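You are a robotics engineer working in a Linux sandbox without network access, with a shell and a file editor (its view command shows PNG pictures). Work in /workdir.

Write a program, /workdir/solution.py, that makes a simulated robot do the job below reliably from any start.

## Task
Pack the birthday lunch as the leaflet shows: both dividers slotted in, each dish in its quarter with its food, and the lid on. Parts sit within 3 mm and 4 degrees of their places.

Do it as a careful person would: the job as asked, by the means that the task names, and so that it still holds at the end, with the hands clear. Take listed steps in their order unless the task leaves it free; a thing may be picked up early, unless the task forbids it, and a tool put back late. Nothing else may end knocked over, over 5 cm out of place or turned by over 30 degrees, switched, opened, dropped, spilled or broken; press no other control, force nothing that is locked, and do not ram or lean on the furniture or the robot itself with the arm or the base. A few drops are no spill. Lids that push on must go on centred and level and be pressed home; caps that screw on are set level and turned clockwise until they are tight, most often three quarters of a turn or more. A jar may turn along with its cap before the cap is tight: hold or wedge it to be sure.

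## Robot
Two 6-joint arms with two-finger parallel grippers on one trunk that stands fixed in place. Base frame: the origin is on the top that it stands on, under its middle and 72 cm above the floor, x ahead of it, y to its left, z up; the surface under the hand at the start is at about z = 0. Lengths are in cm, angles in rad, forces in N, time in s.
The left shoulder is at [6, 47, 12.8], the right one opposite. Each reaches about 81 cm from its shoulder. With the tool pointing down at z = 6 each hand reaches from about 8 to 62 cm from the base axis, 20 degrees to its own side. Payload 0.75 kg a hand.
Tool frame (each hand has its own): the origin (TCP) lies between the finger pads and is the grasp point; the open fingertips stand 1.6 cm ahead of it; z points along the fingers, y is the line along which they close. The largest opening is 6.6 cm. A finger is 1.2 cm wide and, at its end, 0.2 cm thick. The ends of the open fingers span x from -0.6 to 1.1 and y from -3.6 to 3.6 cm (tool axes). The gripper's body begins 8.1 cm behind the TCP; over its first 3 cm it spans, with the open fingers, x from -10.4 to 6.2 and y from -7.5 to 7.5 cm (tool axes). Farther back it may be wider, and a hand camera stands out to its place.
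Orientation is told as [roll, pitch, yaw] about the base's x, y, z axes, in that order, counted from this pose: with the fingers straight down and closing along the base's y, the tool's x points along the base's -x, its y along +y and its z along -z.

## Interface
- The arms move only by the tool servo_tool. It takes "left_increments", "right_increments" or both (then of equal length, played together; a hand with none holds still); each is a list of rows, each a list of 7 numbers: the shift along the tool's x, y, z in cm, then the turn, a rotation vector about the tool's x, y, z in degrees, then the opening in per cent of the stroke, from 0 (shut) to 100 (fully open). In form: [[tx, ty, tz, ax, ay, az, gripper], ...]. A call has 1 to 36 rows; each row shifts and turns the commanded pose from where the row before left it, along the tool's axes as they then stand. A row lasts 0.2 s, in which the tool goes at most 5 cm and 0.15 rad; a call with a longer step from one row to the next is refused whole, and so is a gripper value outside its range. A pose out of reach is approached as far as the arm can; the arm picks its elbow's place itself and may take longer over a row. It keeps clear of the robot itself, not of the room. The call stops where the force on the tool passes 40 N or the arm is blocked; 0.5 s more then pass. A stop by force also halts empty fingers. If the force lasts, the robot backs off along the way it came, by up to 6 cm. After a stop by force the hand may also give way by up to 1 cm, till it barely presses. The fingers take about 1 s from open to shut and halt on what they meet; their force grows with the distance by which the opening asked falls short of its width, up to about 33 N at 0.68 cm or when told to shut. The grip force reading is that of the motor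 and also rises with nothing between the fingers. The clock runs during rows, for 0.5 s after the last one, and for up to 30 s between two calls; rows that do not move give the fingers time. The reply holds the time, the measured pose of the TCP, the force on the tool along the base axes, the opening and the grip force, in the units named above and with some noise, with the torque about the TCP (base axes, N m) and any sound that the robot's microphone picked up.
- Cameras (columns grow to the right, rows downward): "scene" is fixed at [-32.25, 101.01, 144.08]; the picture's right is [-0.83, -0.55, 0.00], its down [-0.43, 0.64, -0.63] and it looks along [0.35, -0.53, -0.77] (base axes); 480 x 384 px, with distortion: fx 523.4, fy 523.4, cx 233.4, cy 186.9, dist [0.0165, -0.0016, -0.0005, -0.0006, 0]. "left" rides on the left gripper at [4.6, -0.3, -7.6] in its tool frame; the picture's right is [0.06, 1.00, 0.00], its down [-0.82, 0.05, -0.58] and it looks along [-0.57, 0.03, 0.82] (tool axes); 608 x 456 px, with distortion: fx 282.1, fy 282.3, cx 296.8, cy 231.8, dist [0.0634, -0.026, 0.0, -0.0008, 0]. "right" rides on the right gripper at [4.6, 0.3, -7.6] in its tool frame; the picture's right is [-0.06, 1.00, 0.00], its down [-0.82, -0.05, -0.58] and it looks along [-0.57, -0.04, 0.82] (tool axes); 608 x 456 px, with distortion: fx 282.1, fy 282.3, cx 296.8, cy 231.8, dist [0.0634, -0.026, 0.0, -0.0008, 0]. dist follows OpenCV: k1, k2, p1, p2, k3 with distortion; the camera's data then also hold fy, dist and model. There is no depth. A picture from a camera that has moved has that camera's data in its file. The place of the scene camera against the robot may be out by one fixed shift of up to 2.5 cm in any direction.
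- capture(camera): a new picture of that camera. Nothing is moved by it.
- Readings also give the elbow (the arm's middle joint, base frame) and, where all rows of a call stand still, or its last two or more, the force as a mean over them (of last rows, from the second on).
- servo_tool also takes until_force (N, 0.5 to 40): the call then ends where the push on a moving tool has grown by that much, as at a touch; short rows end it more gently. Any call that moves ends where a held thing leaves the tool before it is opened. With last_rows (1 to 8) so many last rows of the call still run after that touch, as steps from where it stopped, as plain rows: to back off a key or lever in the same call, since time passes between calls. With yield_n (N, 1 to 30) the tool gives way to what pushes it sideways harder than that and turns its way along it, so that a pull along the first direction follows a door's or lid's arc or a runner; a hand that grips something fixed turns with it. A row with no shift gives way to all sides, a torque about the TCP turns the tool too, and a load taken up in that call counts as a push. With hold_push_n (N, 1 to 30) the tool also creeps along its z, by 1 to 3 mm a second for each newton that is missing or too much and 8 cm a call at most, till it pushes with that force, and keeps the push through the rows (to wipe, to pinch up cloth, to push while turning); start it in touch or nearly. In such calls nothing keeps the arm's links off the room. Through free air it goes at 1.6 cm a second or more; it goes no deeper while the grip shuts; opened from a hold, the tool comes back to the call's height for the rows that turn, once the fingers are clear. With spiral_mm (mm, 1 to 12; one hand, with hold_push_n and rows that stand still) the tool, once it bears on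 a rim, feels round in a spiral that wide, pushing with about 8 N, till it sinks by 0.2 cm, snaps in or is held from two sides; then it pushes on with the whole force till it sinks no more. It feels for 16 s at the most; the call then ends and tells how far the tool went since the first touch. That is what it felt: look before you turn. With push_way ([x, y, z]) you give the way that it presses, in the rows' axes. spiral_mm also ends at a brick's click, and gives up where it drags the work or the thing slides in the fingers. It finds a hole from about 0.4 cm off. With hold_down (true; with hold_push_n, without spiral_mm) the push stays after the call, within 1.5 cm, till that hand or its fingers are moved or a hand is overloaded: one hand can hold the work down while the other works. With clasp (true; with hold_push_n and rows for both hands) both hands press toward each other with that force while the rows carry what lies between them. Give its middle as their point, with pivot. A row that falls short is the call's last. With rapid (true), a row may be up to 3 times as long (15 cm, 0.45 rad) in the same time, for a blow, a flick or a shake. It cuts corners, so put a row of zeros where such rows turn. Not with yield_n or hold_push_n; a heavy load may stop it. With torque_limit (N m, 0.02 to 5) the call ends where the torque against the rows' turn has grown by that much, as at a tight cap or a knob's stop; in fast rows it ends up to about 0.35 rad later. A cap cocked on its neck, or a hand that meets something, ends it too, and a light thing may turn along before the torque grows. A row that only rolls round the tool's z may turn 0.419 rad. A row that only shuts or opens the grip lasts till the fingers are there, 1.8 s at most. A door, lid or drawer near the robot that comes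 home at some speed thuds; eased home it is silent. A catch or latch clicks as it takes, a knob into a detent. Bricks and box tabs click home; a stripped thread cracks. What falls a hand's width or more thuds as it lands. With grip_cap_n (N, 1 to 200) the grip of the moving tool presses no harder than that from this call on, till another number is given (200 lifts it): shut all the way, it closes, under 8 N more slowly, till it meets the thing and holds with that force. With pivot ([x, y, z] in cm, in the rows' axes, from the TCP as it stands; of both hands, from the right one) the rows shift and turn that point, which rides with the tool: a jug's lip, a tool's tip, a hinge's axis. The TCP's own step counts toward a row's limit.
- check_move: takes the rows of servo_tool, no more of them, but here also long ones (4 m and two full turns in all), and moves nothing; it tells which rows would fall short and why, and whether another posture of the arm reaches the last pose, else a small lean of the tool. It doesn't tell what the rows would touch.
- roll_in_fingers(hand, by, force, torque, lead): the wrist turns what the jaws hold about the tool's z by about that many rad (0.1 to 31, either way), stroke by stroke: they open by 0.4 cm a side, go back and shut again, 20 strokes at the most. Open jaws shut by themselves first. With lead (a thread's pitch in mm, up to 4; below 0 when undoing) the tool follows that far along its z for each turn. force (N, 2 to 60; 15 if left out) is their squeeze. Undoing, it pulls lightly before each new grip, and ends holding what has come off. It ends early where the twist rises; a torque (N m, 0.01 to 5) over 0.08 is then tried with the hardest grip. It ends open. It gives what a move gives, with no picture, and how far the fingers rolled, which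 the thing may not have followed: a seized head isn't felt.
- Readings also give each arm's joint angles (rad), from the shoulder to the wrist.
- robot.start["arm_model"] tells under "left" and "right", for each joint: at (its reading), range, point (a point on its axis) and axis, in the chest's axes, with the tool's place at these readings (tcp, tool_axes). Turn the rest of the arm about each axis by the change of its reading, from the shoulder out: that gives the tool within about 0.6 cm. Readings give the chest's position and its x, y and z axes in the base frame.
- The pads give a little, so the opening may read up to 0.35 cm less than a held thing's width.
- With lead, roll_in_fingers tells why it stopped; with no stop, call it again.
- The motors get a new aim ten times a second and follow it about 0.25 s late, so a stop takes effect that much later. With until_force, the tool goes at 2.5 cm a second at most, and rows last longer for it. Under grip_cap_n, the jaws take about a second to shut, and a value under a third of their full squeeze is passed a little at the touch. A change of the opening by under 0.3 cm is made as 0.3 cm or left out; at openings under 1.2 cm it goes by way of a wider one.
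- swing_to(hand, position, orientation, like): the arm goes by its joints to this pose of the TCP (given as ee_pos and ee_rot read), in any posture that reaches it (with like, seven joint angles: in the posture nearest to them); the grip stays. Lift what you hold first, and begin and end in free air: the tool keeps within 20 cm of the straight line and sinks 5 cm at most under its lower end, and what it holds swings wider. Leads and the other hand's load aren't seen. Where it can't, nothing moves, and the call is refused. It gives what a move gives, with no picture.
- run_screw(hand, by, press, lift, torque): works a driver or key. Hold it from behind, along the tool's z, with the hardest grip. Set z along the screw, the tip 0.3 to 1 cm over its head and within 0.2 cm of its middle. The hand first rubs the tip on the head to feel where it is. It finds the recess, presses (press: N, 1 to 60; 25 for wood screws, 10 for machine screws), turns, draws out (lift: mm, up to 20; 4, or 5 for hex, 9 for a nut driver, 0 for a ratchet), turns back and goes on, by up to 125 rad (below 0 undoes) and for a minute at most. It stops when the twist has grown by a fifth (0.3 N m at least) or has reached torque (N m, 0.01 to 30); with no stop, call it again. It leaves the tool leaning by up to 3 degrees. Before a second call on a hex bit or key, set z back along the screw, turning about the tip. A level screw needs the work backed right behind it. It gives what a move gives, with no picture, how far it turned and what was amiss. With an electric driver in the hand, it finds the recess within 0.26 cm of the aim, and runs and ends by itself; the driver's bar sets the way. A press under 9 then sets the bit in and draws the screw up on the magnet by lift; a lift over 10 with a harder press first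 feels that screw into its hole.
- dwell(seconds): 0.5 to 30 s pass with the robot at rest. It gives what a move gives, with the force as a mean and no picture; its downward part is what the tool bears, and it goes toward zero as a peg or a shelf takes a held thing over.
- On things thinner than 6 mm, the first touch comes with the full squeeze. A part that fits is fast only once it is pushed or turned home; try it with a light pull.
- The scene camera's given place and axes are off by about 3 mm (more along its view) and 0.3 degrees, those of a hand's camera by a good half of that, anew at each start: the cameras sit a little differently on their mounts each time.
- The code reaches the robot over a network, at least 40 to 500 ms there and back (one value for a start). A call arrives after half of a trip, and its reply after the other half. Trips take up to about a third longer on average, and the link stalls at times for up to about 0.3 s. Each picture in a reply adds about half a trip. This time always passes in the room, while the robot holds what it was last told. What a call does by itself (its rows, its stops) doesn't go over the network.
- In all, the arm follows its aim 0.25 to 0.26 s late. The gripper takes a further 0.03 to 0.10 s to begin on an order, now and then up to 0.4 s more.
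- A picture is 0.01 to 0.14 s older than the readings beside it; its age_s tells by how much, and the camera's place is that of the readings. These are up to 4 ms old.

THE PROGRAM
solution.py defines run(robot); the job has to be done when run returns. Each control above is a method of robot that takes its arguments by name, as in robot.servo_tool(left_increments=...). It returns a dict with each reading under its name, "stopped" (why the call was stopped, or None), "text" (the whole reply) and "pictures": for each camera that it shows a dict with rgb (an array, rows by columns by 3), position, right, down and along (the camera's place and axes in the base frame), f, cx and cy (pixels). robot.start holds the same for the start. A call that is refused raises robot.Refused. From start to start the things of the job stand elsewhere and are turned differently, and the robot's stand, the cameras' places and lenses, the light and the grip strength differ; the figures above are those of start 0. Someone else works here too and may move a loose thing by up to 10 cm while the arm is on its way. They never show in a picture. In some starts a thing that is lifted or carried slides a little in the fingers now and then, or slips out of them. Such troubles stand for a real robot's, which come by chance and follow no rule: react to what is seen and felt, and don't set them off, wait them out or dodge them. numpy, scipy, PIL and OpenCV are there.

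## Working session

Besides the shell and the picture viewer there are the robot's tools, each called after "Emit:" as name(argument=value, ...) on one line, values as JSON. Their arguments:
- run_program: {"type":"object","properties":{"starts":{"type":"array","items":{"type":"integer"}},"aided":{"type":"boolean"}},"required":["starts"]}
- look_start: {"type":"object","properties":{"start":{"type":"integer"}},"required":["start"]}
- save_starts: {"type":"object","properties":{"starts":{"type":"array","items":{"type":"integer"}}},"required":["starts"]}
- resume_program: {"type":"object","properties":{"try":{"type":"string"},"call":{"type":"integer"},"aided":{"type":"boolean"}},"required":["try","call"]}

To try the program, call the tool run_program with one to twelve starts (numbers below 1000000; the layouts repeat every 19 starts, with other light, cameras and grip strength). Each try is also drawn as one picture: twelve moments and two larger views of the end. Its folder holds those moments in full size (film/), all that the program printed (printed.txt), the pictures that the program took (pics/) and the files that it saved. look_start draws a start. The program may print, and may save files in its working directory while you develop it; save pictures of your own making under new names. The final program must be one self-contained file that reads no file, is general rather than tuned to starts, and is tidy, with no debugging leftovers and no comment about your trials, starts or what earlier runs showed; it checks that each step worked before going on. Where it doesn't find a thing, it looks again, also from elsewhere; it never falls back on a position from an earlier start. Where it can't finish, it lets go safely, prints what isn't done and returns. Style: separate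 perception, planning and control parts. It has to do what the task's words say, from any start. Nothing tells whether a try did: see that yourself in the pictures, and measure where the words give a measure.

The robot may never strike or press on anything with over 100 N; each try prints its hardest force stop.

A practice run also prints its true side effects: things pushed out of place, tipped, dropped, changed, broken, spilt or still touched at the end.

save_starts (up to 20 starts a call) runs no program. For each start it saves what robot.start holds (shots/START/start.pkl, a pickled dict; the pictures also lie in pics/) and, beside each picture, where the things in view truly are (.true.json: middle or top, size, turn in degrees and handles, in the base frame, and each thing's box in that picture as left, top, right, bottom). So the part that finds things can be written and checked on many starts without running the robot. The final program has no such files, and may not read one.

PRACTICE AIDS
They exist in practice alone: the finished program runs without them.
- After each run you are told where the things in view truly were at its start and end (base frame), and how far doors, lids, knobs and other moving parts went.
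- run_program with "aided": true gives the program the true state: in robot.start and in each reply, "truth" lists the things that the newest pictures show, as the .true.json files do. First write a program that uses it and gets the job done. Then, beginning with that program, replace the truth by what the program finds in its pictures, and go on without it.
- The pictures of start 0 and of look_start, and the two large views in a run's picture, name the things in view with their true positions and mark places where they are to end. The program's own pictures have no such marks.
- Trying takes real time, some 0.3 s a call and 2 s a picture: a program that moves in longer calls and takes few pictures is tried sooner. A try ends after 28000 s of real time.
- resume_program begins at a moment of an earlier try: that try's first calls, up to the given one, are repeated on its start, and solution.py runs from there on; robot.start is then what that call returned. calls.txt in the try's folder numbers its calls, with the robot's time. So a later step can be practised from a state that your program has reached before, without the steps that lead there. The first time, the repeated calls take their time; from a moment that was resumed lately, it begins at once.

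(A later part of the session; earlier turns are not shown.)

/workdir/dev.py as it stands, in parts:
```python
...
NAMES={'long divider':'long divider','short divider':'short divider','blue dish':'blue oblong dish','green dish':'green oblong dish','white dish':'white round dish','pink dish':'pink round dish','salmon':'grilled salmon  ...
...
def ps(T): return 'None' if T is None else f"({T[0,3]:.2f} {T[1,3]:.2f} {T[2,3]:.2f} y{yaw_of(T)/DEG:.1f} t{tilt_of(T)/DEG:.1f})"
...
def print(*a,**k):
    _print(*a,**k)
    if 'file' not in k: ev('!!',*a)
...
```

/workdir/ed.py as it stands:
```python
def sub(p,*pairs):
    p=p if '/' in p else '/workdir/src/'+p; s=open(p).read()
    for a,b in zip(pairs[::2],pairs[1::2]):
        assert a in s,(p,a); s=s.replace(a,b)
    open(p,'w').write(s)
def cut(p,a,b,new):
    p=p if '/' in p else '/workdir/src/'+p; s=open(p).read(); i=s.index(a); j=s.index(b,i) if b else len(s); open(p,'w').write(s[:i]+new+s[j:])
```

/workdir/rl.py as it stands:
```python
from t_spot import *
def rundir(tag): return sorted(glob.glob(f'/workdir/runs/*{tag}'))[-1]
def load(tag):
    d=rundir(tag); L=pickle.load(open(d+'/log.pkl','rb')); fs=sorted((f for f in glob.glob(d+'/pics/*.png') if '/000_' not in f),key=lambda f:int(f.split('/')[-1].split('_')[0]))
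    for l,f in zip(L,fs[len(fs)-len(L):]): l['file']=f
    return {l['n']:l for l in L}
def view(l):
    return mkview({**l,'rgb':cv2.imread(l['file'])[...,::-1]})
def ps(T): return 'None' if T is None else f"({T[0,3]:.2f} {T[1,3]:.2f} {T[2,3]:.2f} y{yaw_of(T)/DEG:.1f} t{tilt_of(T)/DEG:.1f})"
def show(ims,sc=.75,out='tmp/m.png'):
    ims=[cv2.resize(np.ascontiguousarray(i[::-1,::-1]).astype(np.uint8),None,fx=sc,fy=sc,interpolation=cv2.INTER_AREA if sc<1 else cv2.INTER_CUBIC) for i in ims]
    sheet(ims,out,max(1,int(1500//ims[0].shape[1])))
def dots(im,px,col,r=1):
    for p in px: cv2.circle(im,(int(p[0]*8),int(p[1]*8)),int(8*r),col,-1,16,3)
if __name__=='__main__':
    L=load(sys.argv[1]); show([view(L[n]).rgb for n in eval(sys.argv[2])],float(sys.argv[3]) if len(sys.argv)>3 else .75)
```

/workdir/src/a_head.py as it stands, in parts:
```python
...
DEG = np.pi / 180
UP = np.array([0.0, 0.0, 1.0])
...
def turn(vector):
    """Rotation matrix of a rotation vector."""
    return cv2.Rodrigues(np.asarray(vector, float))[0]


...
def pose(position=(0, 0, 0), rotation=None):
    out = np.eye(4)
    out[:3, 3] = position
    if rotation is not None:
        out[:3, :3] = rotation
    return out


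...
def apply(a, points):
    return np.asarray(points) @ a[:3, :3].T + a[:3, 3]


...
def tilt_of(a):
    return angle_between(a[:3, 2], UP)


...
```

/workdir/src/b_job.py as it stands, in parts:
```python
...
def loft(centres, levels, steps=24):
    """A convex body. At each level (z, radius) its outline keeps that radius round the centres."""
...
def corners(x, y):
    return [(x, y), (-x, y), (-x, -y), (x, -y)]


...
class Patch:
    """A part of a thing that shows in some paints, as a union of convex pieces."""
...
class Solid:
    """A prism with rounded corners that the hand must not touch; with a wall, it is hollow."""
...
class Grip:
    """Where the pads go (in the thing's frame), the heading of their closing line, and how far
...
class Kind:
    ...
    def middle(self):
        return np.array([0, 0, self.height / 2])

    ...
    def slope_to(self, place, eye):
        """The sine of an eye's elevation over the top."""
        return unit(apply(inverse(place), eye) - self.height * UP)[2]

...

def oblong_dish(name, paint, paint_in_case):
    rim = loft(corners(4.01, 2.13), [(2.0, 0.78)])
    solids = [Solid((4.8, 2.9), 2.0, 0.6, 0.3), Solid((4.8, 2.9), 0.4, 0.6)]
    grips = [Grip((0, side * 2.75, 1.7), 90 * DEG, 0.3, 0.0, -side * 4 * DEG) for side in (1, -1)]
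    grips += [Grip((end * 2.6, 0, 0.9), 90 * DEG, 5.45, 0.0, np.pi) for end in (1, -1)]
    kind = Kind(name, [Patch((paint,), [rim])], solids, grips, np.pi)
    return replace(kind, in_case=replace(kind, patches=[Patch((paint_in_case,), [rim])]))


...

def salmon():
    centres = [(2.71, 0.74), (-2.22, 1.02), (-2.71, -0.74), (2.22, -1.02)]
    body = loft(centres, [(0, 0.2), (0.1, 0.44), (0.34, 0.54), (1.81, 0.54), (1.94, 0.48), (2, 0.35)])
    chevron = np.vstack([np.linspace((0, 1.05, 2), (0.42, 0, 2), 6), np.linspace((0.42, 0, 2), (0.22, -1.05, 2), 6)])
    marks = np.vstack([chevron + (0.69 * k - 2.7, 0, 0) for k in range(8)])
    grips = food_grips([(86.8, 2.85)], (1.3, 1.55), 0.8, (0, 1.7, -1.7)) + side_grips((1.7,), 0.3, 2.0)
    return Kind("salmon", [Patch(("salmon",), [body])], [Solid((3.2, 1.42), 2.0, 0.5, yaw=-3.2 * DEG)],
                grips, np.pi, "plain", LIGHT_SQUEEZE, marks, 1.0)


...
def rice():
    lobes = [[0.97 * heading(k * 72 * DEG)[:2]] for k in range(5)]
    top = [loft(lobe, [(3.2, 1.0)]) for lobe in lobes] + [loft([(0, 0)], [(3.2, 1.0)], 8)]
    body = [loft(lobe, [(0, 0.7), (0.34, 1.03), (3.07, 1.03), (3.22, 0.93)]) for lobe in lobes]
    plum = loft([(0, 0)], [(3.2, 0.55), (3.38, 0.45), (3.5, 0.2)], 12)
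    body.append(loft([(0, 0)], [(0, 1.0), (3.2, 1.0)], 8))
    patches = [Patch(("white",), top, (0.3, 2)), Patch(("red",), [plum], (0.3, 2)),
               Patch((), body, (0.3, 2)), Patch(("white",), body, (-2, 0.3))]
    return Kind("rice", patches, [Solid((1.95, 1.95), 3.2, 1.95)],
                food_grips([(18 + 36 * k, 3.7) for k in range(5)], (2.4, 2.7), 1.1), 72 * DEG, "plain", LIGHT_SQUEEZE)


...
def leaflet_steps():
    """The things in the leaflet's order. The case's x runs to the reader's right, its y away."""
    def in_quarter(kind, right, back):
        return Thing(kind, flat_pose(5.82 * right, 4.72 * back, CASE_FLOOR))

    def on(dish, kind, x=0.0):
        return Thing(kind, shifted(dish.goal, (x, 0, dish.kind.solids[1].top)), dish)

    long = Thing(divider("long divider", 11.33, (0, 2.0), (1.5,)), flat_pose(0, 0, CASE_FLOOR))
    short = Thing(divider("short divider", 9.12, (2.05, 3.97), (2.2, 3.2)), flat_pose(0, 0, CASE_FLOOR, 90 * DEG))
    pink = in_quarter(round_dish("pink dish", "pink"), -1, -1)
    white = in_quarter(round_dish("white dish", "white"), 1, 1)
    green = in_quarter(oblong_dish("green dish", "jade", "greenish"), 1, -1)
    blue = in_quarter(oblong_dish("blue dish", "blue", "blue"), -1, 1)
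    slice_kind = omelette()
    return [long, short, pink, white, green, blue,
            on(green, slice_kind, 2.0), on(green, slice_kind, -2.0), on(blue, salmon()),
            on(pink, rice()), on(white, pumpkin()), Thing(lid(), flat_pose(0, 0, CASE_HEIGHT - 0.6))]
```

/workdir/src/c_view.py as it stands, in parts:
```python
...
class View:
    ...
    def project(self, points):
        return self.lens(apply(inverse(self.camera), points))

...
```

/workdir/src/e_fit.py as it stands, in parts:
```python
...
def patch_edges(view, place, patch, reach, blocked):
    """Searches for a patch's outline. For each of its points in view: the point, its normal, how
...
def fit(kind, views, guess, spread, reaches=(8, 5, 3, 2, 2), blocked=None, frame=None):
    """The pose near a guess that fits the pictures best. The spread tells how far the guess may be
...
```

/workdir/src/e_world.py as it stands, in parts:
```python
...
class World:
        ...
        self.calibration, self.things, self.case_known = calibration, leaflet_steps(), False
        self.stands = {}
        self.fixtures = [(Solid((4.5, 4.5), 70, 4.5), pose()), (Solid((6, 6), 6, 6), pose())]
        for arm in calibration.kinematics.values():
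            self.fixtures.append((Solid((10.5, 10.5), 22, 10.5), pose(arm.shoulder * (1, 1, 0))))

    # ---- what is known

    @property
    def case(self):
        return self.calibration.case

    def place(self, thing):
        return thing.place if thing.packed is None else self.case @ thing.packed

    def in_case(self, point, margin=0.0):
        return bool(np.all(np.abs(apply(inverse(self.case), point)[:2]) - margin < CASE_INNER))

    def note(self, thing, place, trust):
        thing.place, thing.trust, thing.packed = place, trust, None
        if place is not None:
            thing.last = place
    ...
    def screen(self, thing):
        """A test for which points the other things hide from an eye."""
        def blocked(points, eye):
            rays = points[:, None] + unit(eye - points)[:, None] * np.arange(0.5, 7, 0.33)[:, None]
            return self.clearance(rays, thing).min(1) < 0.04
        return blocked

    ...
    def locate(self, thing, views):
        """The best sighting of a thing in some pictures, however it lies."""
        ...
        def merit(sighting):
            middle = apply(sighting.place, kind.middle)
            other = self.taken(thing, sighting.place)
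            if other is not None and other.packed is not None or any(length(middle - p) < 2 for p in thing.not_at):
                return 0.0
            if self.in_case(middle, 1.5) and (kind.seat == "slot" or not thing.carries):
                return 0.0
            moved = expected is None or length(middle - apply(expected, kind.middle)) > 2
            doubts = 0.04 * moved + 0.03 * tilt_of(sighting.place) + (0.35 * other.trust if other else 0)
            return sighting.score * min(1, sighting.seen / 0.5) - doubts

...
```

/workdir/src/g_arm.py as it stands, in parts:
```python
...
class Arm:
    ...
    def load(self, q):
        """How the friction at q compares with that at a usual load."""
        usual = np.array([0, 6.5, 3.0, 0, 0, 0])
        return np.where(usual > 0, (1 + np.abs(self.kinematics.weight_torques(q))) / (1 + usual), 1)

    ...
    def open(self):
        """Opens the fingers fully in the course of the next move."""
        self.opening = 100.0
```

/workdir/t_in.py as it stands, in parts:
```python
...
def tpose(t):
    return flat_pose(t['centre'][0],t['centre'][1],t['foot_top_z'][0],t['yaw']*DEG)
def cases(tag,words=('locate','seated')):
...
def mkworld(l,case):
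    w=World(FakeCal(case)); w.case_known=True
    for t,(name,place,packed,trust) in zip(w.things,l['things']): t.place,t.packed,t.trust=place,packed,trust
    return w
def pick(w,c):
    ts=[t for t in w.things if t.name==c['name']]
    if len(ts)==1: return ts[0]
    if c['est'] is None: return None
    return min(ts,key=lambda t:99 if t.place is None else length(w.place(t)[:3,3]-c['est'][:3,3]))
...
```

View /workdir/tmp/m.png

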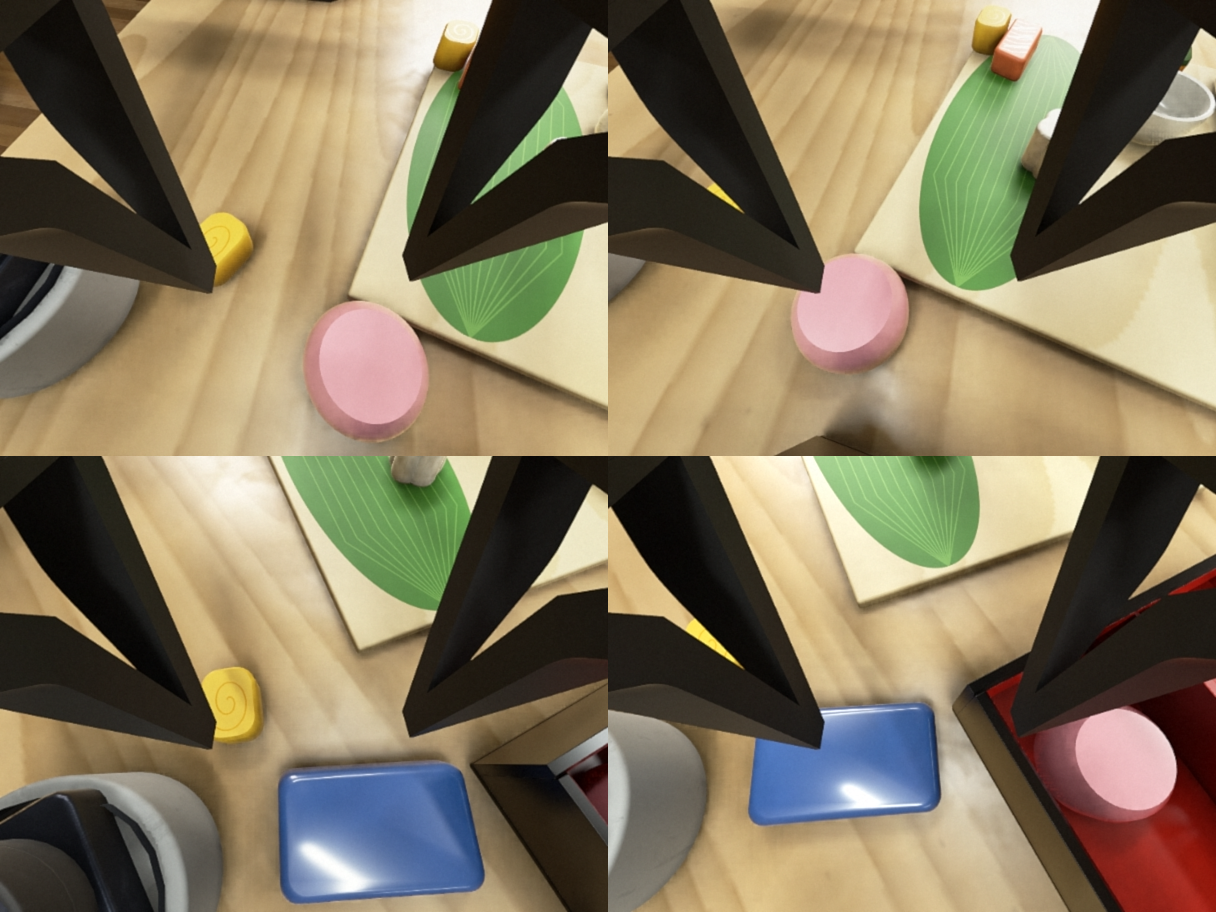

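```bash
cd /workdir && cat > tmp/e.py <<'EOF'
from ed import *
cut('b_job.py','def oblong_dish','def salmon','''def dish_patches(paint, centres, levels, steps=24):
    """From above a dish is known by its rim, which is the last of its levels; else by its whole body."""
    return [Patch((paint,), [loft(centres, levels[-1:], steps)], (0.4, 2)),
            Patch((paint,), [loft(centres, levels, steps)], (-2, 0.4))]


def oblong_dish(name, paint, paint_in_case):
    shape = corners(4.01, 2.13), [(0, 0.3), (0.3, 0.53), (2.0, 0.78)]
    solids = [Solid((4.8, 2.9), 2.0, 0.6, 0.3), Solid((4.8, 2.9), 0.4, 0.6)]
    grips = [Grip((0, side * 2.75, 1.7), 90 * DEG, 0.3, 0.0, -side * 4 * DEG) for side in (1, -1)]
    grips += [Grip((end * 2.6, 0, 0.9), 90 * DEG, 5.45, 0.0, np.pi) for end in (1, -1)]
    kind = Kind(name, dish_patches(paint, *shape), solids, grips, np.pi)
    return replace(kind, in_case=replace(kind, patches=dish_patches(paint_in_case, *shape)))


def round_dish(name, paint):
    patches = dish_patches(paint, [(0, 0)], [(0, 2.0), (0.7, 2.6), (1.6, 2.85), (2.8, 2.985)], 48)
    solids = [Solid((2.95, 2.95), 2.8, 2.95, 0.3), Solid((2.6, 2.6), 0.4, 2.6)]
    grips = [Grip((0, 0, 2.2), closing * DEG, 5.75) for closing in range(0, 180, 15)]
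    grips += [Grip((0, 0, 1.2), closing * DEG, 5.55, 0.0, np.pi) for closing in range(0, 180, 30)]
    return Kind(name, patches, solids, grips, 0.0)


''')
EOF
./py tmp/e.py && cat > tmp/t.py <<'EOF'
from t_in import *
ims=[]
for tag,name,ns in (('033_start1','pink dish',(196,198)),('033_start1','blue dish',(350,352)),('033_start6','white dish',(70,72)),('033_start6','green dish',(177,179))):
    L=load(tag); k=[t.kind for t in leaflet_steps() if t.name==name][0]
    t=[t for t in L[ns[1]]['truth'] if t['name']==NAMES[name]][0]
    T=pose((*t['centre'][:2],t['foot_top_z'][0]+k.height),turn(t['yaw']*DEG*UP)@turn((np.pi,0,0)))
    vs=[view(L[n]) for n in ns]
    s=fit(k,vs,T,(.5,.5,.02,.003,.003,.1),(8,5,3,2,2)); print(name,ps(T),ps(s.place),round(s.score,2))
    s2=fit(k,vs,T,(1,1,.5,.15,.15,.3),(8,5,3,2,2)); print('    free',ps(s2.place),round(s2.score,2))
    for v in vs:
        im=v.rgb.astype(np.uint8).copy()
        P,nm,off,tr,_,_,_=patch_edges(v,s.place,k.patches[1],4,None); px=v.project(P); dots(im,px,(255,0,0),.6)
        for z,r in ((0,2.0),):
            if not k.period: dots(im,v.project(apply(s.place,loft([(0,0)],[(z,r)],24))),(0,0,255),.7)
        print('   off',np.round(np.percentile(off[tr>0],[10,50,90]),1))
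        c=v.project(apply(s.place,k.middle[None]))[0].astype(int); im=np.pad(im,((120,120),(120,120),(0,0)))
        ims.append(im[c[1]:c[1]+240,c[0]:c[0]+240])
show(ims,1.55)
EOF
./py tmp/t.py
```

```text
pink dish (18.00 -0.10 2.80 y-74.0 t180.0) (17.85 0.05 2.81 y-72.3 t180.0) 0.48
    free (17.89 -0.18 3.08 y-67.6 t174.5) 0.52
   off [-2.   0.5  3.8]
   off [-3.   0.1  2.8]
blue dish (11.70 -4.80 2.00 y-30.0 t180.0) (11.50 -4.87 2.02 y-29.8 t180.0) 0.75
    free (11.50 -4.84 2.33 y-29.6 t179.4) 0.74
   off [-1.6  1.2  4. ]
   off [-0.1  0.3  3.7]
white dish (11.60 -0.20 2.80 y-70.0 t180.0) (11.48 0.10 2.80 y-72.7 t180.0) 0.48
    free (11.71 -0.12 2.88 y-69.8 t170.8) 0.5
   off [-2.7  0.1  3.1]
   off [-2.9 -0.4  1.6]
green dish (11.40 -0.40 2.00 y0.0 t180.0) (10.93 -0.08 2.00 y-0.4 t180.0) 0.43
    free (10.88 -0.36 2.31 y-2.5 t173.3) 0.49
   off [-4.8 -0.3  1.6]
   off [-3.6 -1.1 -0.1]
```

View /workdir/tmp/m.png

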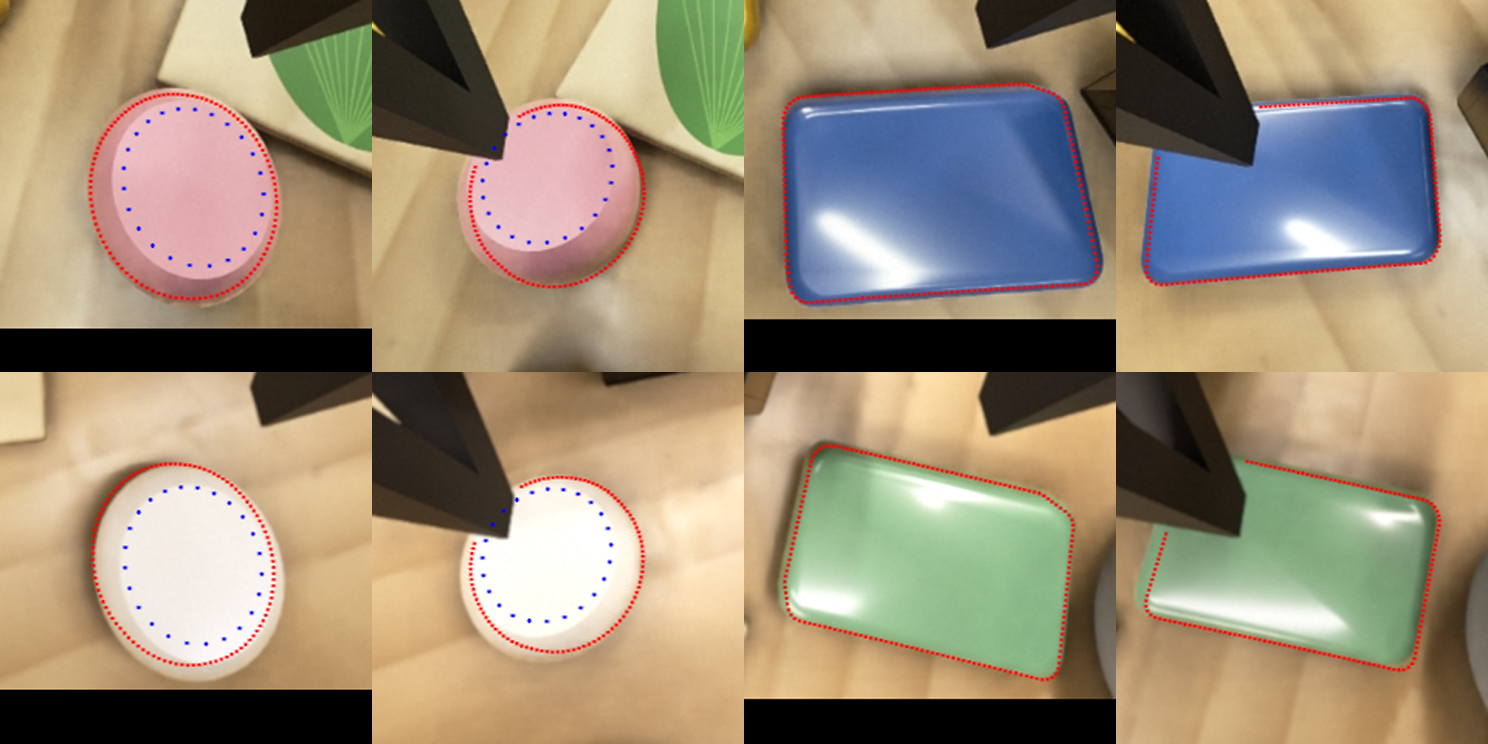

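```bash
cd /workdir && cat > tmp/t.py <<'EOF'
from t_in import *
data={}
for tag,name,pairs in (('033_start1','pink dish',[(196,198),(190,192)]),('033_start1','blue dish',[(350,352),(367,369)]),('033_start6','white dish',[(70,72)]),('033_start6','green dish',[(177,179),(189,191)])):
    L=load(tag); k=[t.kind for t in leaflet_steps() if t.name==name][0]
    for ns in pairs:
        t=[t for t in L[ns[1]]['truth'] if t['name']==NAMES[name]][0]
        T=pose((*t['centre'][:2],t['foot_top_z'][0]+k.height),turn(t['yaw']*DEG*UP)@turn((np.pi,0,0)))
        data.setdefault(bool(k.period),[]).append((k,T,[view(L[n]) for n in ns]))
def sc(ob,levels):
    out=[]
    for k,T,vs in data[ob]:
        kk=replace(k,patches=dish_patches(k.patches[0].paints[0],corners(4.01,2.13) if ob else [(0,0)],levels,24 if ob else 48))
        out.append(fit(kk,vs,T,(.5,.5,.05,.003,.003,.1),(8,5,3,2,2)).score)
    return np.array(out)
for ob,lv in ((False,[[0,2.25],[0.4,2.55],[0.9,2.8],[1.5,2.92],[2.8,2.985]]),(True,[[0,0.5],[0.25,0.68],[2.0,0.78]])):
    best=sc(ob,lv); print(lv,best)
    for step in (0.1,0.05,0.05):
        for i in range(len(lv)-1):
            for d in (step,-step):
                l2=[list(x) for x in lv]; l2[i][1]=round(l2[i][1]+d,2); s=sc(ob,l2)
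                if s.mean()>best.mean(): lv,best=l2,s; break
    print(lv,best)
EOF
time ./py tmp/t.py
```

```text
Traceback (most recent call last):
  File "/workdir/tmp/t.py", line 8, in <module>
    data.setdefault(bool(k.period),[]).append((k,T,[view(L[n]) for n in ns]))
                                                         ~^^^
KeyError: 367

real	0m0.435s
user	0m0.553s
sys	0m0.048s
```

```bash
cd /workdir && sed -i 's/,(367,369)\]/]/; s/,(189,191)\]/]/' tmp/t.py && time ./py tmp/t.py
```

```text
[[0, 2.25], [0.4, 2.55], [0.9, 2.8], [1.5, 2.92], [2.8, 2.985]] [0.5  0.47 0.59]
[[0, 2.3], [0.4, 2.5], [0.9, 2.75], [1.5, 2.92], [2.8, 2.985]] [0.53 0.48 0.6 ]
[[0, 0.5], [0.25, 0.68], [2.0, 0.78]] [0.67 0.46]
[[0, 0.5], [0.25, 0.58], [2.0, 0.78]] [0.76 0.47]
real	0m2.047s
user	0m2.133s
sys	0m0.084s
```

```bash
cd /workdir && python3 - <<'EOF'
s=open('tmp/t.py').read()
s=s.replace("out.append(fit(kk,vs,T,(.5,.5,.05,.003,.003,.1),(8,5,3,2,2)).score)","out+=[fit(kk,[v],T,(.5,.5,.1,.003,.003,.1),(8,5,3,2,2)).score for v in vs]")
s=s.replace("(0.1,0.05,0.05)","(0.1,0.1,0.05,0.05,0.03)").replace("range(len(lv)-1)","range(len(lv))")
open('tmp/t.py','w').write(s)
EOF
time ./py tmp/t.py
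```

```text
[[0, 2.25], [0.4, 2.55], [0.9, 2.8], [1.5, 2.92], [2.8, 2.985]] [0.6  0.44 0.47 0.53 0.39 0.55]
[[0, 2.25], [0.4, 2.57], [0.9, 2.85], [1.5, 2.92], [2.8, 2.985]] [0.6  0.41 0.55 0.52 0.6  0.57]
[[0, 0.5], [0.25, 0.68], [2.0, 0.78]] [0.69 0.7  0.48 0.51]
[[0, 0.3], [0.25, 0.48], [2.0, 0.88]] [0.75 0.89 0.48 0.48]
real	0m4.002s
user	0m4.097s
sys	0m0.068s
```

```bash
cd /workdir && python3 - <<'EOF'
s=open('tmp/t.py').read()
s=s[:s.index('def sc(')]+'''
ims=[]
for ob,lv in ((False,[[0,2.25],[0.4,2.55],[0.9,2.8],[1.5,2.92],[2.8,2.985]]),(True,[[0,0.3],[0.25,0.53],[2.0,0.78]])):
  for k,T,vs in data[ob]:
    kk=replace(k,patches=dish_patches(k.patches[0].paints[0],corners(4.01,2.13) if ob else [(0,0)],lv,24 if ob else 48))
    for v in vs:
        s=fit(kk,[v],T,(.5,.5,.6,.003,.003,.1),(8,5,3,2,2))
        P,nm,off,tr,i,o,_=patch_edges(v,s.place,kk.patches[1],4,None)
        print(k.name,ps(s.place),round(s.score,2),'found',(tr>0).mean().round(2),np.round(np.percentile(off[tr>0],[10,50,90]),1),'in',i.mean().round(2),'out',o.mean().round(2))
        im=v.rgb.astype(np.uint8).copy(); px=v.project(P); dots(im,px[tr>0],(255,0,0),.5); dots(im,px[tr==0],(0,0,255),.5)
        c=v.project(apply(s.place,k.middle[None]))[0].astype(int); im=np.pad(im,((120,120),(120,120),(0,0)))
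        ims.append(im[c[1]:c[1]+240,c[0]:c[0]+240])
show(ims,1.25)
'''
open('tmp/t.py','w').write(s)
EOF
time ./py tmp/t.py
```

```text
pink dish (17.90 0.06 2.75 y-73.8 t180.0) 0.6 found 0.98 [-3.2 -0.4  2.6] in 0.71 out 0.01
pink dish (17.71 0.16 2.64 y-74.3 t180.0) 0.44 found 0.81 [-3.7 -0.3  2.3] in 0.57 out 0.11
pink dish (17.71 -0.06 2.97 y-73.1 t180.0) 0.46 found 0.83 [-2.7 -0.4  0.6] in 0.5 out 0.0
pink dish (17.81 -0.02 2.42 y-76.0 t180.0) 0.56 found 0.97 [-3.2 -0.2  2. ] in 0.78 out 0.07
white dish (11.39 -0.03 2.27 y-70.5 t180.0) 0.46 found 0.97 [-2.2  0.   3.5] in 0.67 out 0.28
white dish (11.60 0.22 2.23 y-70.3 t180.0) 0.57 found 1.0 [-1.5 -0.1  3.8] in 0.71 out 0.26
blue dish (11.53 -4.88 2.30 y-29.7 t180.0) 0.7 found 1.0 [-2.  -0.2  0.3] in 0.78 out 0.0
blue dish (11.52 -4.80 2.25 y-29.7 t180.0) 0.79 found 0.99 [0.  0.5 1. ] in 0.92 out 0.0
green dish (10.91 -0.13 2.03 y-0.3 t180.0) 0.51 found 0.81 [-4.8  0.1  0.8] in 0.59 out 0.01
green dish (11.35 -0.17 1.91 y-2.0 t180.0) 0.47 found 0.95 [-2.9 -0.9  3.6] in 0.62 out 0.18
real	0m0.820s
user	0m0.884s
sys	0m0.116s
```

View /workdir/tmp/m.png

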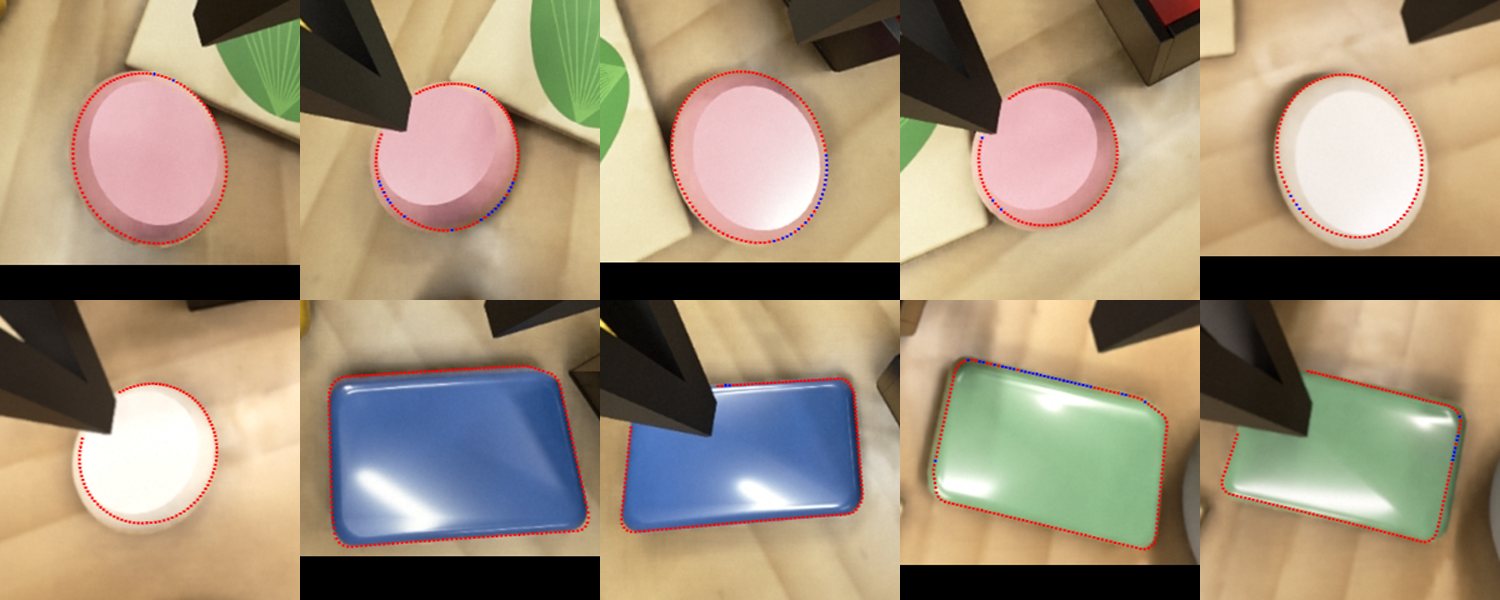

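```bash
cd /workdir && cat > tmp/e.py <<'EOF'
from ed import *
sub('b_job.py','''    patches = dish_patches(paint, [(0, 0)], [(0, 2.0), (0.7, 2.6), (1.6, 2.85), (2.8, 2.985)], 48)
''','''    levels = [(0, 2.25), (0.4, 2.55), (0.9, 2.8), (1.5, 2.92), (2.8, 2.985)]
    patches = dish_patches(paint, [(0, 0)], levels, 48) + [Patch((), [loft([(0, 0)], levels[:1], 48)], (-2, -0.4))]
''')
sub('e_world.py','''            doubts = 0.04 * moved + 0.03 * tilt_of(sighting.place) + (0.35 * other.trust if other else 0)
''','''            sunk = max(-0.3 - apply(sighting.place, kind.box)[:, 2].min(), 0)
            doubts = 0.04 * moved + 0.03 * tilt_of(sighting.place) + 0.4 * sunk + (0.35 * other.trust if other else 0)
''')
EOF
./py tmp/e.py; cat > tmp/t.py <<'EOF'
from t_in import *
for tag,names in (('033_start1',('pink dish','blue dish')),('033_start6',('white dish','green dish'))):
    for c in cases(tag):
        if c['name'] not in names: continue
        w=mkworld(c['ls'][1],c['case']); t=pick(w,c); t.carries=1
        tr=[x for x in c['ls'][1]['truth'] if x['name']==NAMES[c['name']]]
        if not tr or t.place is None: continue
        s=w.locate(t,[view(l) for l in c['ls']])
        print(tag,c['n'],c['name'],'old',ps(c['est']),'new',s and (ps(s.place),round(float(s.score),2)),'true',tr[0]['centre'],tr[0]['tilt'])
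EOF
time ./py tmp/t.py
```

```text
033_start1 154 pink dish old (32.55 6.05 0.81 y4.1 t0.0) new ('(32.55 6.05 0.81 y4.1 t0.1)', 0.69) true [32.8, 5.8, 2.2] 0
033_start1 192 pink dish old None new ('(17.73 0.02 2.95 y-35.5 t177.9)', 0.58) true [18.0, -0.1, 1.4] 180
033_start1 198 pink dish old (17.95 -0.19 -1.14 y0.1 t0.0) new None true [18.0, -0.1, 1.4] 180
033_start1 228 pink dish old (22.68 -12.28 -0.62 y-5.2 t0.0) new ('(22.46 -12.23 3.59 y92.1 t179.6)', 0.64) true [22.7, -12.3, 2.0] 180
033_start1 239 pink dish old (22.48 -12.27 -0.67 y-2.3 t0.0) new ('(22.48 -12.28 3.57 y120.6 t178.8)', 0.67) true [22.7, -12.3, 2.0] 180
033_start1 268 pink dish old (22.37 -12.19 -0.58 y-5.3 t0.0) new ('(22.47 -12.02 3.59 y89.7 t178.3)', 0.66) true [22.6, -11.9, 2.0] 180
033_start1 279 pink dish old (22.46 -11.95 -0.65 y-4.0 t0.0) new ('(22.43 -11.96 3.67 y58.4 t179.1)', 0.7) true [22.6, -11.9, 2.0] 180
033_start1 291 pink dish old (22.44 -11.92 -0.64 y-3.6 t0.0) new ('(22.44 -11.93 3.59 y-179.2 t179.2)', 0.68) true [22.6, -11.9, 2.0] 180
033_start1 315 blue dish old (44.07 20.24 0.79 y78.3 t0.0) new ('(44.07 20.24 0.79 y78.3 t0.0)', 0.84) true [44.2, 20.3, 1.8] 0
033_start1 352 blue dish old (11.43 -5.01 -0.83 y150.2 t0.0) new ('(11.55 -4.82 2.32 y-29.7 t178.6)', 0.76) true [11.7, -4.8, 1.0] 180
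033_start1 369 blue dish old (11.42 -4.93 -0.85 y149.8 t0.0) new ('(11.56 -4.73 2.29 y-30.1 t177.9)', 0.74) true [11.7, -4.8, 1.0] 180
033_start1 387 blue dish old (11.42 -4.81 -0.81 y149.8 t0.0) new ('(11.50 -4.64 2.33 y150.0 t179.5)', 0.74) true [11.7, -4.6, 1.0] 180
033_start1 403 blue dish old (11.44 -4.76 -0.86 y149.8 t0.0) new ('(11.56 -4.56 2.28 y149.9 t178.2)', 0.77) true [11.8, -4.6, 1.0] 180
033_start1 426 blue dish old (11.46 -4.72 -0.82 y149.7 t0.0) new ('(11.59 -4.55 2.29 y149.8 t178.6)', 0.78) true [11.8, -4.6, 1.0] 180
033_start1 442 blue dish old (11.68 -4.22 -0.52 y150.0 t0.0) new ('(11.69 -4.31 2.41 y-30.2 t178.5)', 0.79) true [11.8, -4.4, 1.0] 180
033_start1 459 blue dish old (11.72 -3.73 -0.77 y150.1 t0.0) new ('(11.83 -3.60 2.32 y-29.8 t178.8)', 0.8) true [12.0, -3.6, 1.0] 180
033_start6 37 white dish old (35.20 18.23 0.80 y7.2 t0.0) new ('(35.20 18.23 0.80 y7.2 t0.0)', 0.89) true [35.4, 18.1, 2.2] 0
033_start6 72 white dish old (11.32 0.16 -1.19 y0.1 t0.0) new None true [11.6, -0.2, 1.4] 180
033_start6 98 white dish old None new None true [30.9, -22.7, 2.0] 180
033_start6 102 white dish old None new None true [30.9, -22.7, 2.0] 180
033_start6 106 white dish old None new None true [30.9, -22.7, 2.0] 180
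033_start6 112 white dish old None new None true [30.9, -22.7, 2.0] 180
033_start6 126 white dish old None new None true [30.9, -22.7, 2.0] 180
033_start6 134 white dish old None new None true [30.9, -22.7, 2.0] 180
033_start6 139 green dish old (41.53 8.17 0.81 y77.1 t0.0) new ('(41.53 8.17 0.81 y77.1 t0.1)', 0.8) true [41.6, 8.1, 1.8] 0
033_start6 179 green dish old (11.09 -0.45 -0.18 y-0.5 t0.0) new None true [11.4, -0.4, 1.0] 180
033_start6 191 green dish old (11.16 -0.12 -0.54 y-0.5 t0.0) new ('(11.26 -0.36 2.48 y-0.4 t177.6)', 0.58) true [11.4, -0.4, 1.0] 180
033_start6 210 green dish old (11.15 0.25 -0.39 y-1.6 t0.0) new None true [11.4, -0.4, 1.0] 180
033_start6 232 green dish old (11.26 0.58 -0.53 y-0.6 t0.0) new ('(11.45 0.62 2.50 y179.0 t176.0)', 0.6) true [11.4, -0.4, 1.0] 180
033_start6 252 green dish old (11.26 0.78 -0.50 y-0.7 t0.0) new ('(11.35 0.81 2.54 y179.2 t178.1)', 0.58) true [11.4, -0.4, 1.0] 180
033_start6 273 green dish old (11.52 0.98 -0.22 y0.0 t0.0) new None true [11.4, -0.4, 1.0] 180
033_start6 290 green dish old (11.25 1.10 -0.51 y0.1 t0.0) new ('(11.44 1.15 2.55 y-0.4 t176.5)', 0.61) true [11.4, -0.4, 1.0] 180
real	0m29.952s
user	0m29.591s
sys	0m0.420s
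```

```bash
cd /workdir && cat > tmp/e.py <<'EOF'
from ed import *
sub('b_job.py','''    @property
    def repeat(self):''','''    @property
    def surface(self):
        return np.vstack([piece for patch in self.patches for piece in patch.pieces])

    @property
    def repeat(self):''')
sub('e_world.py','apply(sighting.place, kind.box)[:, 2].min(), 0)','apply(sighting.place, kind.surface)[:, 2].min(), 0)')
EOF
./py tmp/e.py; sed -n '/^7[3-9][0-9] /p;/^8[0-9][0-9] /p' runs/033_start1/events.txt | cut -c1-170 | head -50
```

```text
732   took r relay cost 0.0 pitch 45 w 3.58
736 RESCUE rice
740 locate rice l 0.93/1.00 (13.41 8.78 2.22 y-120.7 t93.1) true(12.0 9.4 -0.8 y-121.0 t90)
744 locate rice l 0.81/1.00 (10.45 10.32 1.89 y59.2 t91.0) true(12.0 9.4 -0.8 y-121.0 t90)
750 locate rice r 0.75/0.95 (13.07 8.56 2.17 y59.9 t89.7) true(12.0 9.4 -0.8 y-121.0 t90)
755 !! rice: the rice is no longer where it was
760 locate rice l 0.78/1.00 (10.60 10.34 1.87 y55.0 t88.7) true(12.0 9.4 -0.8 y-121.0 t90)
766 locate rice r 0.74/0.98 (13.08 8.56 2.18 y60.3 t89.6) true(12.0 9.4 -0.8 y-121.0 t90)
770 !! rice: the rice is no longer where it was
774 locate rice l 0.76/0.96 (13.33 8.68 2.09 y56.2 t90.9) true(12.0 9.4 -0.8 y-121.0 t90)
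776 !! rice: the rice is no longer where it was
780 locate rice l 0.71/1.00 (13.35 8.62 1.99 y59.8 t89.7) true(12.0 9.4 -0.8 y-121.0 t90)
782 !! rice: the rice is no longer where it was
787 locate rice l 0.74/0.98 (10.56 10.36 2.00 y59.0 t90.2) true(12.0 9.4 -0.8 y-121.0 t90)
793 locate rice r 0.74/0.96 (13.09 8.56 2.15 y60.3 t89.6) true(12.0 9.4 -0.8 y-121.0 t90)
797 !! rice: the rice is no longer where it was
801 locate rice l 0.76/0.97 (13.31 8.66 2.03 y54.1 t92.1) true(12.0 9.4 -0.8 y-121.0 t90)
803   confirm 0.69/1.00 [0.12 0.03 0.   0.51]
807   confirm 0.64/1.00 [ 0.02  0.01  0.   -0.05]
812   took l goal cost 16.8 pitch 55 w 3.62
813   inhand firm [ 0.01  0.01  0.08  0.   -0.13  0.16] true(12.0 9.5 7.0 y-122.0 t90) (13.46 8.74 9.72 y54.0 t92.3)
815   inhand firm [-0.09  0.05 -0.07  0.01 -0.2   0.29] true(26.6 -10.1 6.8 y-22.0 t178) (26.49 -10.00 6.95 y-167.5 t0.1)
818   inhand firm [-0.27 -0.04 -0.05  0.01 -0.22 -0.13] true(22.4 -12.1 3.4 y-23.0 t180) (22.16 -12.27 3.55 y-167.2 t0.4)
834   steady False 15 [-0.07 -0.31  0.78 -0.57  0.74  0.71]
836   leads l [ -6  -2   2 -15  -1 -20] [-2 20 20 -1  2  2]
843 locate rice l None
843 !! rice: the rice is not where it was seen
843 !! GAVE UP the rice could not be put in its place
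```

```bash
cd /workdir && cat runs/02[7-9]*/events.txt runs/030*/events.txt runs/03[23]*/events.txt | grep " confirm " | awk '{split($3,a,"/"); h[int(a[2]*10)]++} END{for(k=0;k<=10;k++) print k/10,h[k]}'; cat > tmp/e.py <<'EOF'
from ed import *
sub('b_job.py','Patch(("red",), [plum], (0.3, 2))','Patch(("red",), [plum], (-0.15, 2))')
EOF
./py tmp/e.py; cat > tmp/t.py <<'EOF'
from t_in import *
tag='033_start1'
for c in cases(tag):
    if c['name']!='rice' or c['n']<742: continue
    w=mkworld(c['ls'][1],c['case']); t=pick(w,c); t.carries=1
    tr=[x for x in c['ls'][1]['truth'] if x['name']==NAMES[c['name']]]
    if not tr or t.place is None: continue
    vs=[view(l) for l in c['ls']]; s=w.locate(t,vs)
    print(tag,c['n'],c['name'],'old',ps(c['est']),'new',s and (ps(s.place),round(float(s.score),2),[round(float(t.kind.slope_to(s.place,v.eye)),2) for v in vs]),'true',tr[0]['centre'],tr[0]['tilt'])
L=load(tag); print([n for n in L if 740<n<815])
for n in (755,770,776,782,797):
    l=L[n]; w=mkworld(l,l['case']); t=w.things[9]; s=fit(t.kind,[view(l)],t.place,(.6,.6,.03,.005,.005,.07),(14,8,5,3,2,2),w.screen(t)); print(n,s.score,s.seen,t.trust)
show([view(L[n]).rgb for n in (742,744,748,750,758,760)],.8)
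EOF
time ./py tmp/t.py
```

```text
0 
0.1 
0.2 
0.3 1
0.4 19
0.5 40
0.6 94
0.7 68
0.8 91
0.9 5
1 573
033_start1 744 rice old (10.45 10.32 1.89 y59.2 t0.0) new ('(10.42 10.35 2.07 y59.0 t92.4)', 0.78, [-0.17, -0.16]) true [12.0, 9.4, 1.9] 90
033_start1 750 rice old (13.07 8.56 2.17 y59.9 t0.0) new ('(13.07 8.56 2.17 y59.9 t89.7)', 0.75, [-0.41, -0.16]) true [12.0, 9.4, 1.9] 90
033_start1 760 rice old (10.60 10.34 1.87 y55.0 t0.0) new ('(10.60 10.34 1.98 y59.0 t88.6)', 0.75, [-0.32, 0.01]) true [12.0, 9.4, 1.9] 90
033_start1 766 rice old (13.08 8.56 2.18 y60.3 t0.0) new ('(13.08 8.56 2.18 y60.3 t89.6)', 0.74, [-0.41, -0.16]) true [12.0, 9.4, 1.9] 90
033_start1 774 rice old (13.33 8.68 2.09 y56.2 t0.0) new ('(13.34 8.67 2.05 y55.1 t91.2)', 0.69, [-0.18, 0.02]) true [12.0, 9.4, 1.9] 90
033_start1 780 rice old (13.35 8.62 1.99 y59.8 t0.0) new ('(10.52 10.33 2.09 y59.2 t90.0)', 0.69, [-0.28, 0.08]) true [12.0, 9.4, 1.9] 90
033_start1 787 rice old (10.56 10.36 2.00 y59.0 t0.0) new ('(10.56 10.36 2.00 y59.0 t90.2)', 0.74, [-0.39, -0.15]) true [12.0, 9.4, 1.9] 90
033_start1 793 rice old (13.09 8.56 2.15 y60.3 t0.0) new ('(10.34 10.19 2.48 y59.3 t89.5)', 0.65, [0.24, -0.05]) true [12.0, 9.4, 1.9] 90
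033_start1 801 rice old (13.31 8.66 2.03 y54.1 t0.0) new ('(10.51 10.33 2.04 y52.6 t87.7)', 0.69, [0.0, -0.19]) true [12.0, 9.4, 1.9] 90
033_start1 843 rice old None new ('(22.76 -12.64 3.33 y-167.6 t0.0)', 0.5, [0.84, 0.95]) true [22.9, -12.5, 5.0] 180
[742, 744, 748, 750, 755, 758, 760, 764, 766, 770, 772, 774, 776, 778, 780, 782, 785, 787, 791, 793, 797, 799, 801, 803, 807, 813]
755 0.1769426503554115 0.7666068222621185 0.7471620252915144
770 0.15886437998897665 0.7897435897435897 0.7405214769470955
776 0.13764646968429867 0.7772020725388601 0.7580915650394368
782 0.19802268915976293 0.7252747252747253 0.7101668774814397
797 0.17495594921113655 0.7935153583617748 0.7449216906084961
real	0m17.584s
user	0m17.554s
sys	0m0.180s
```

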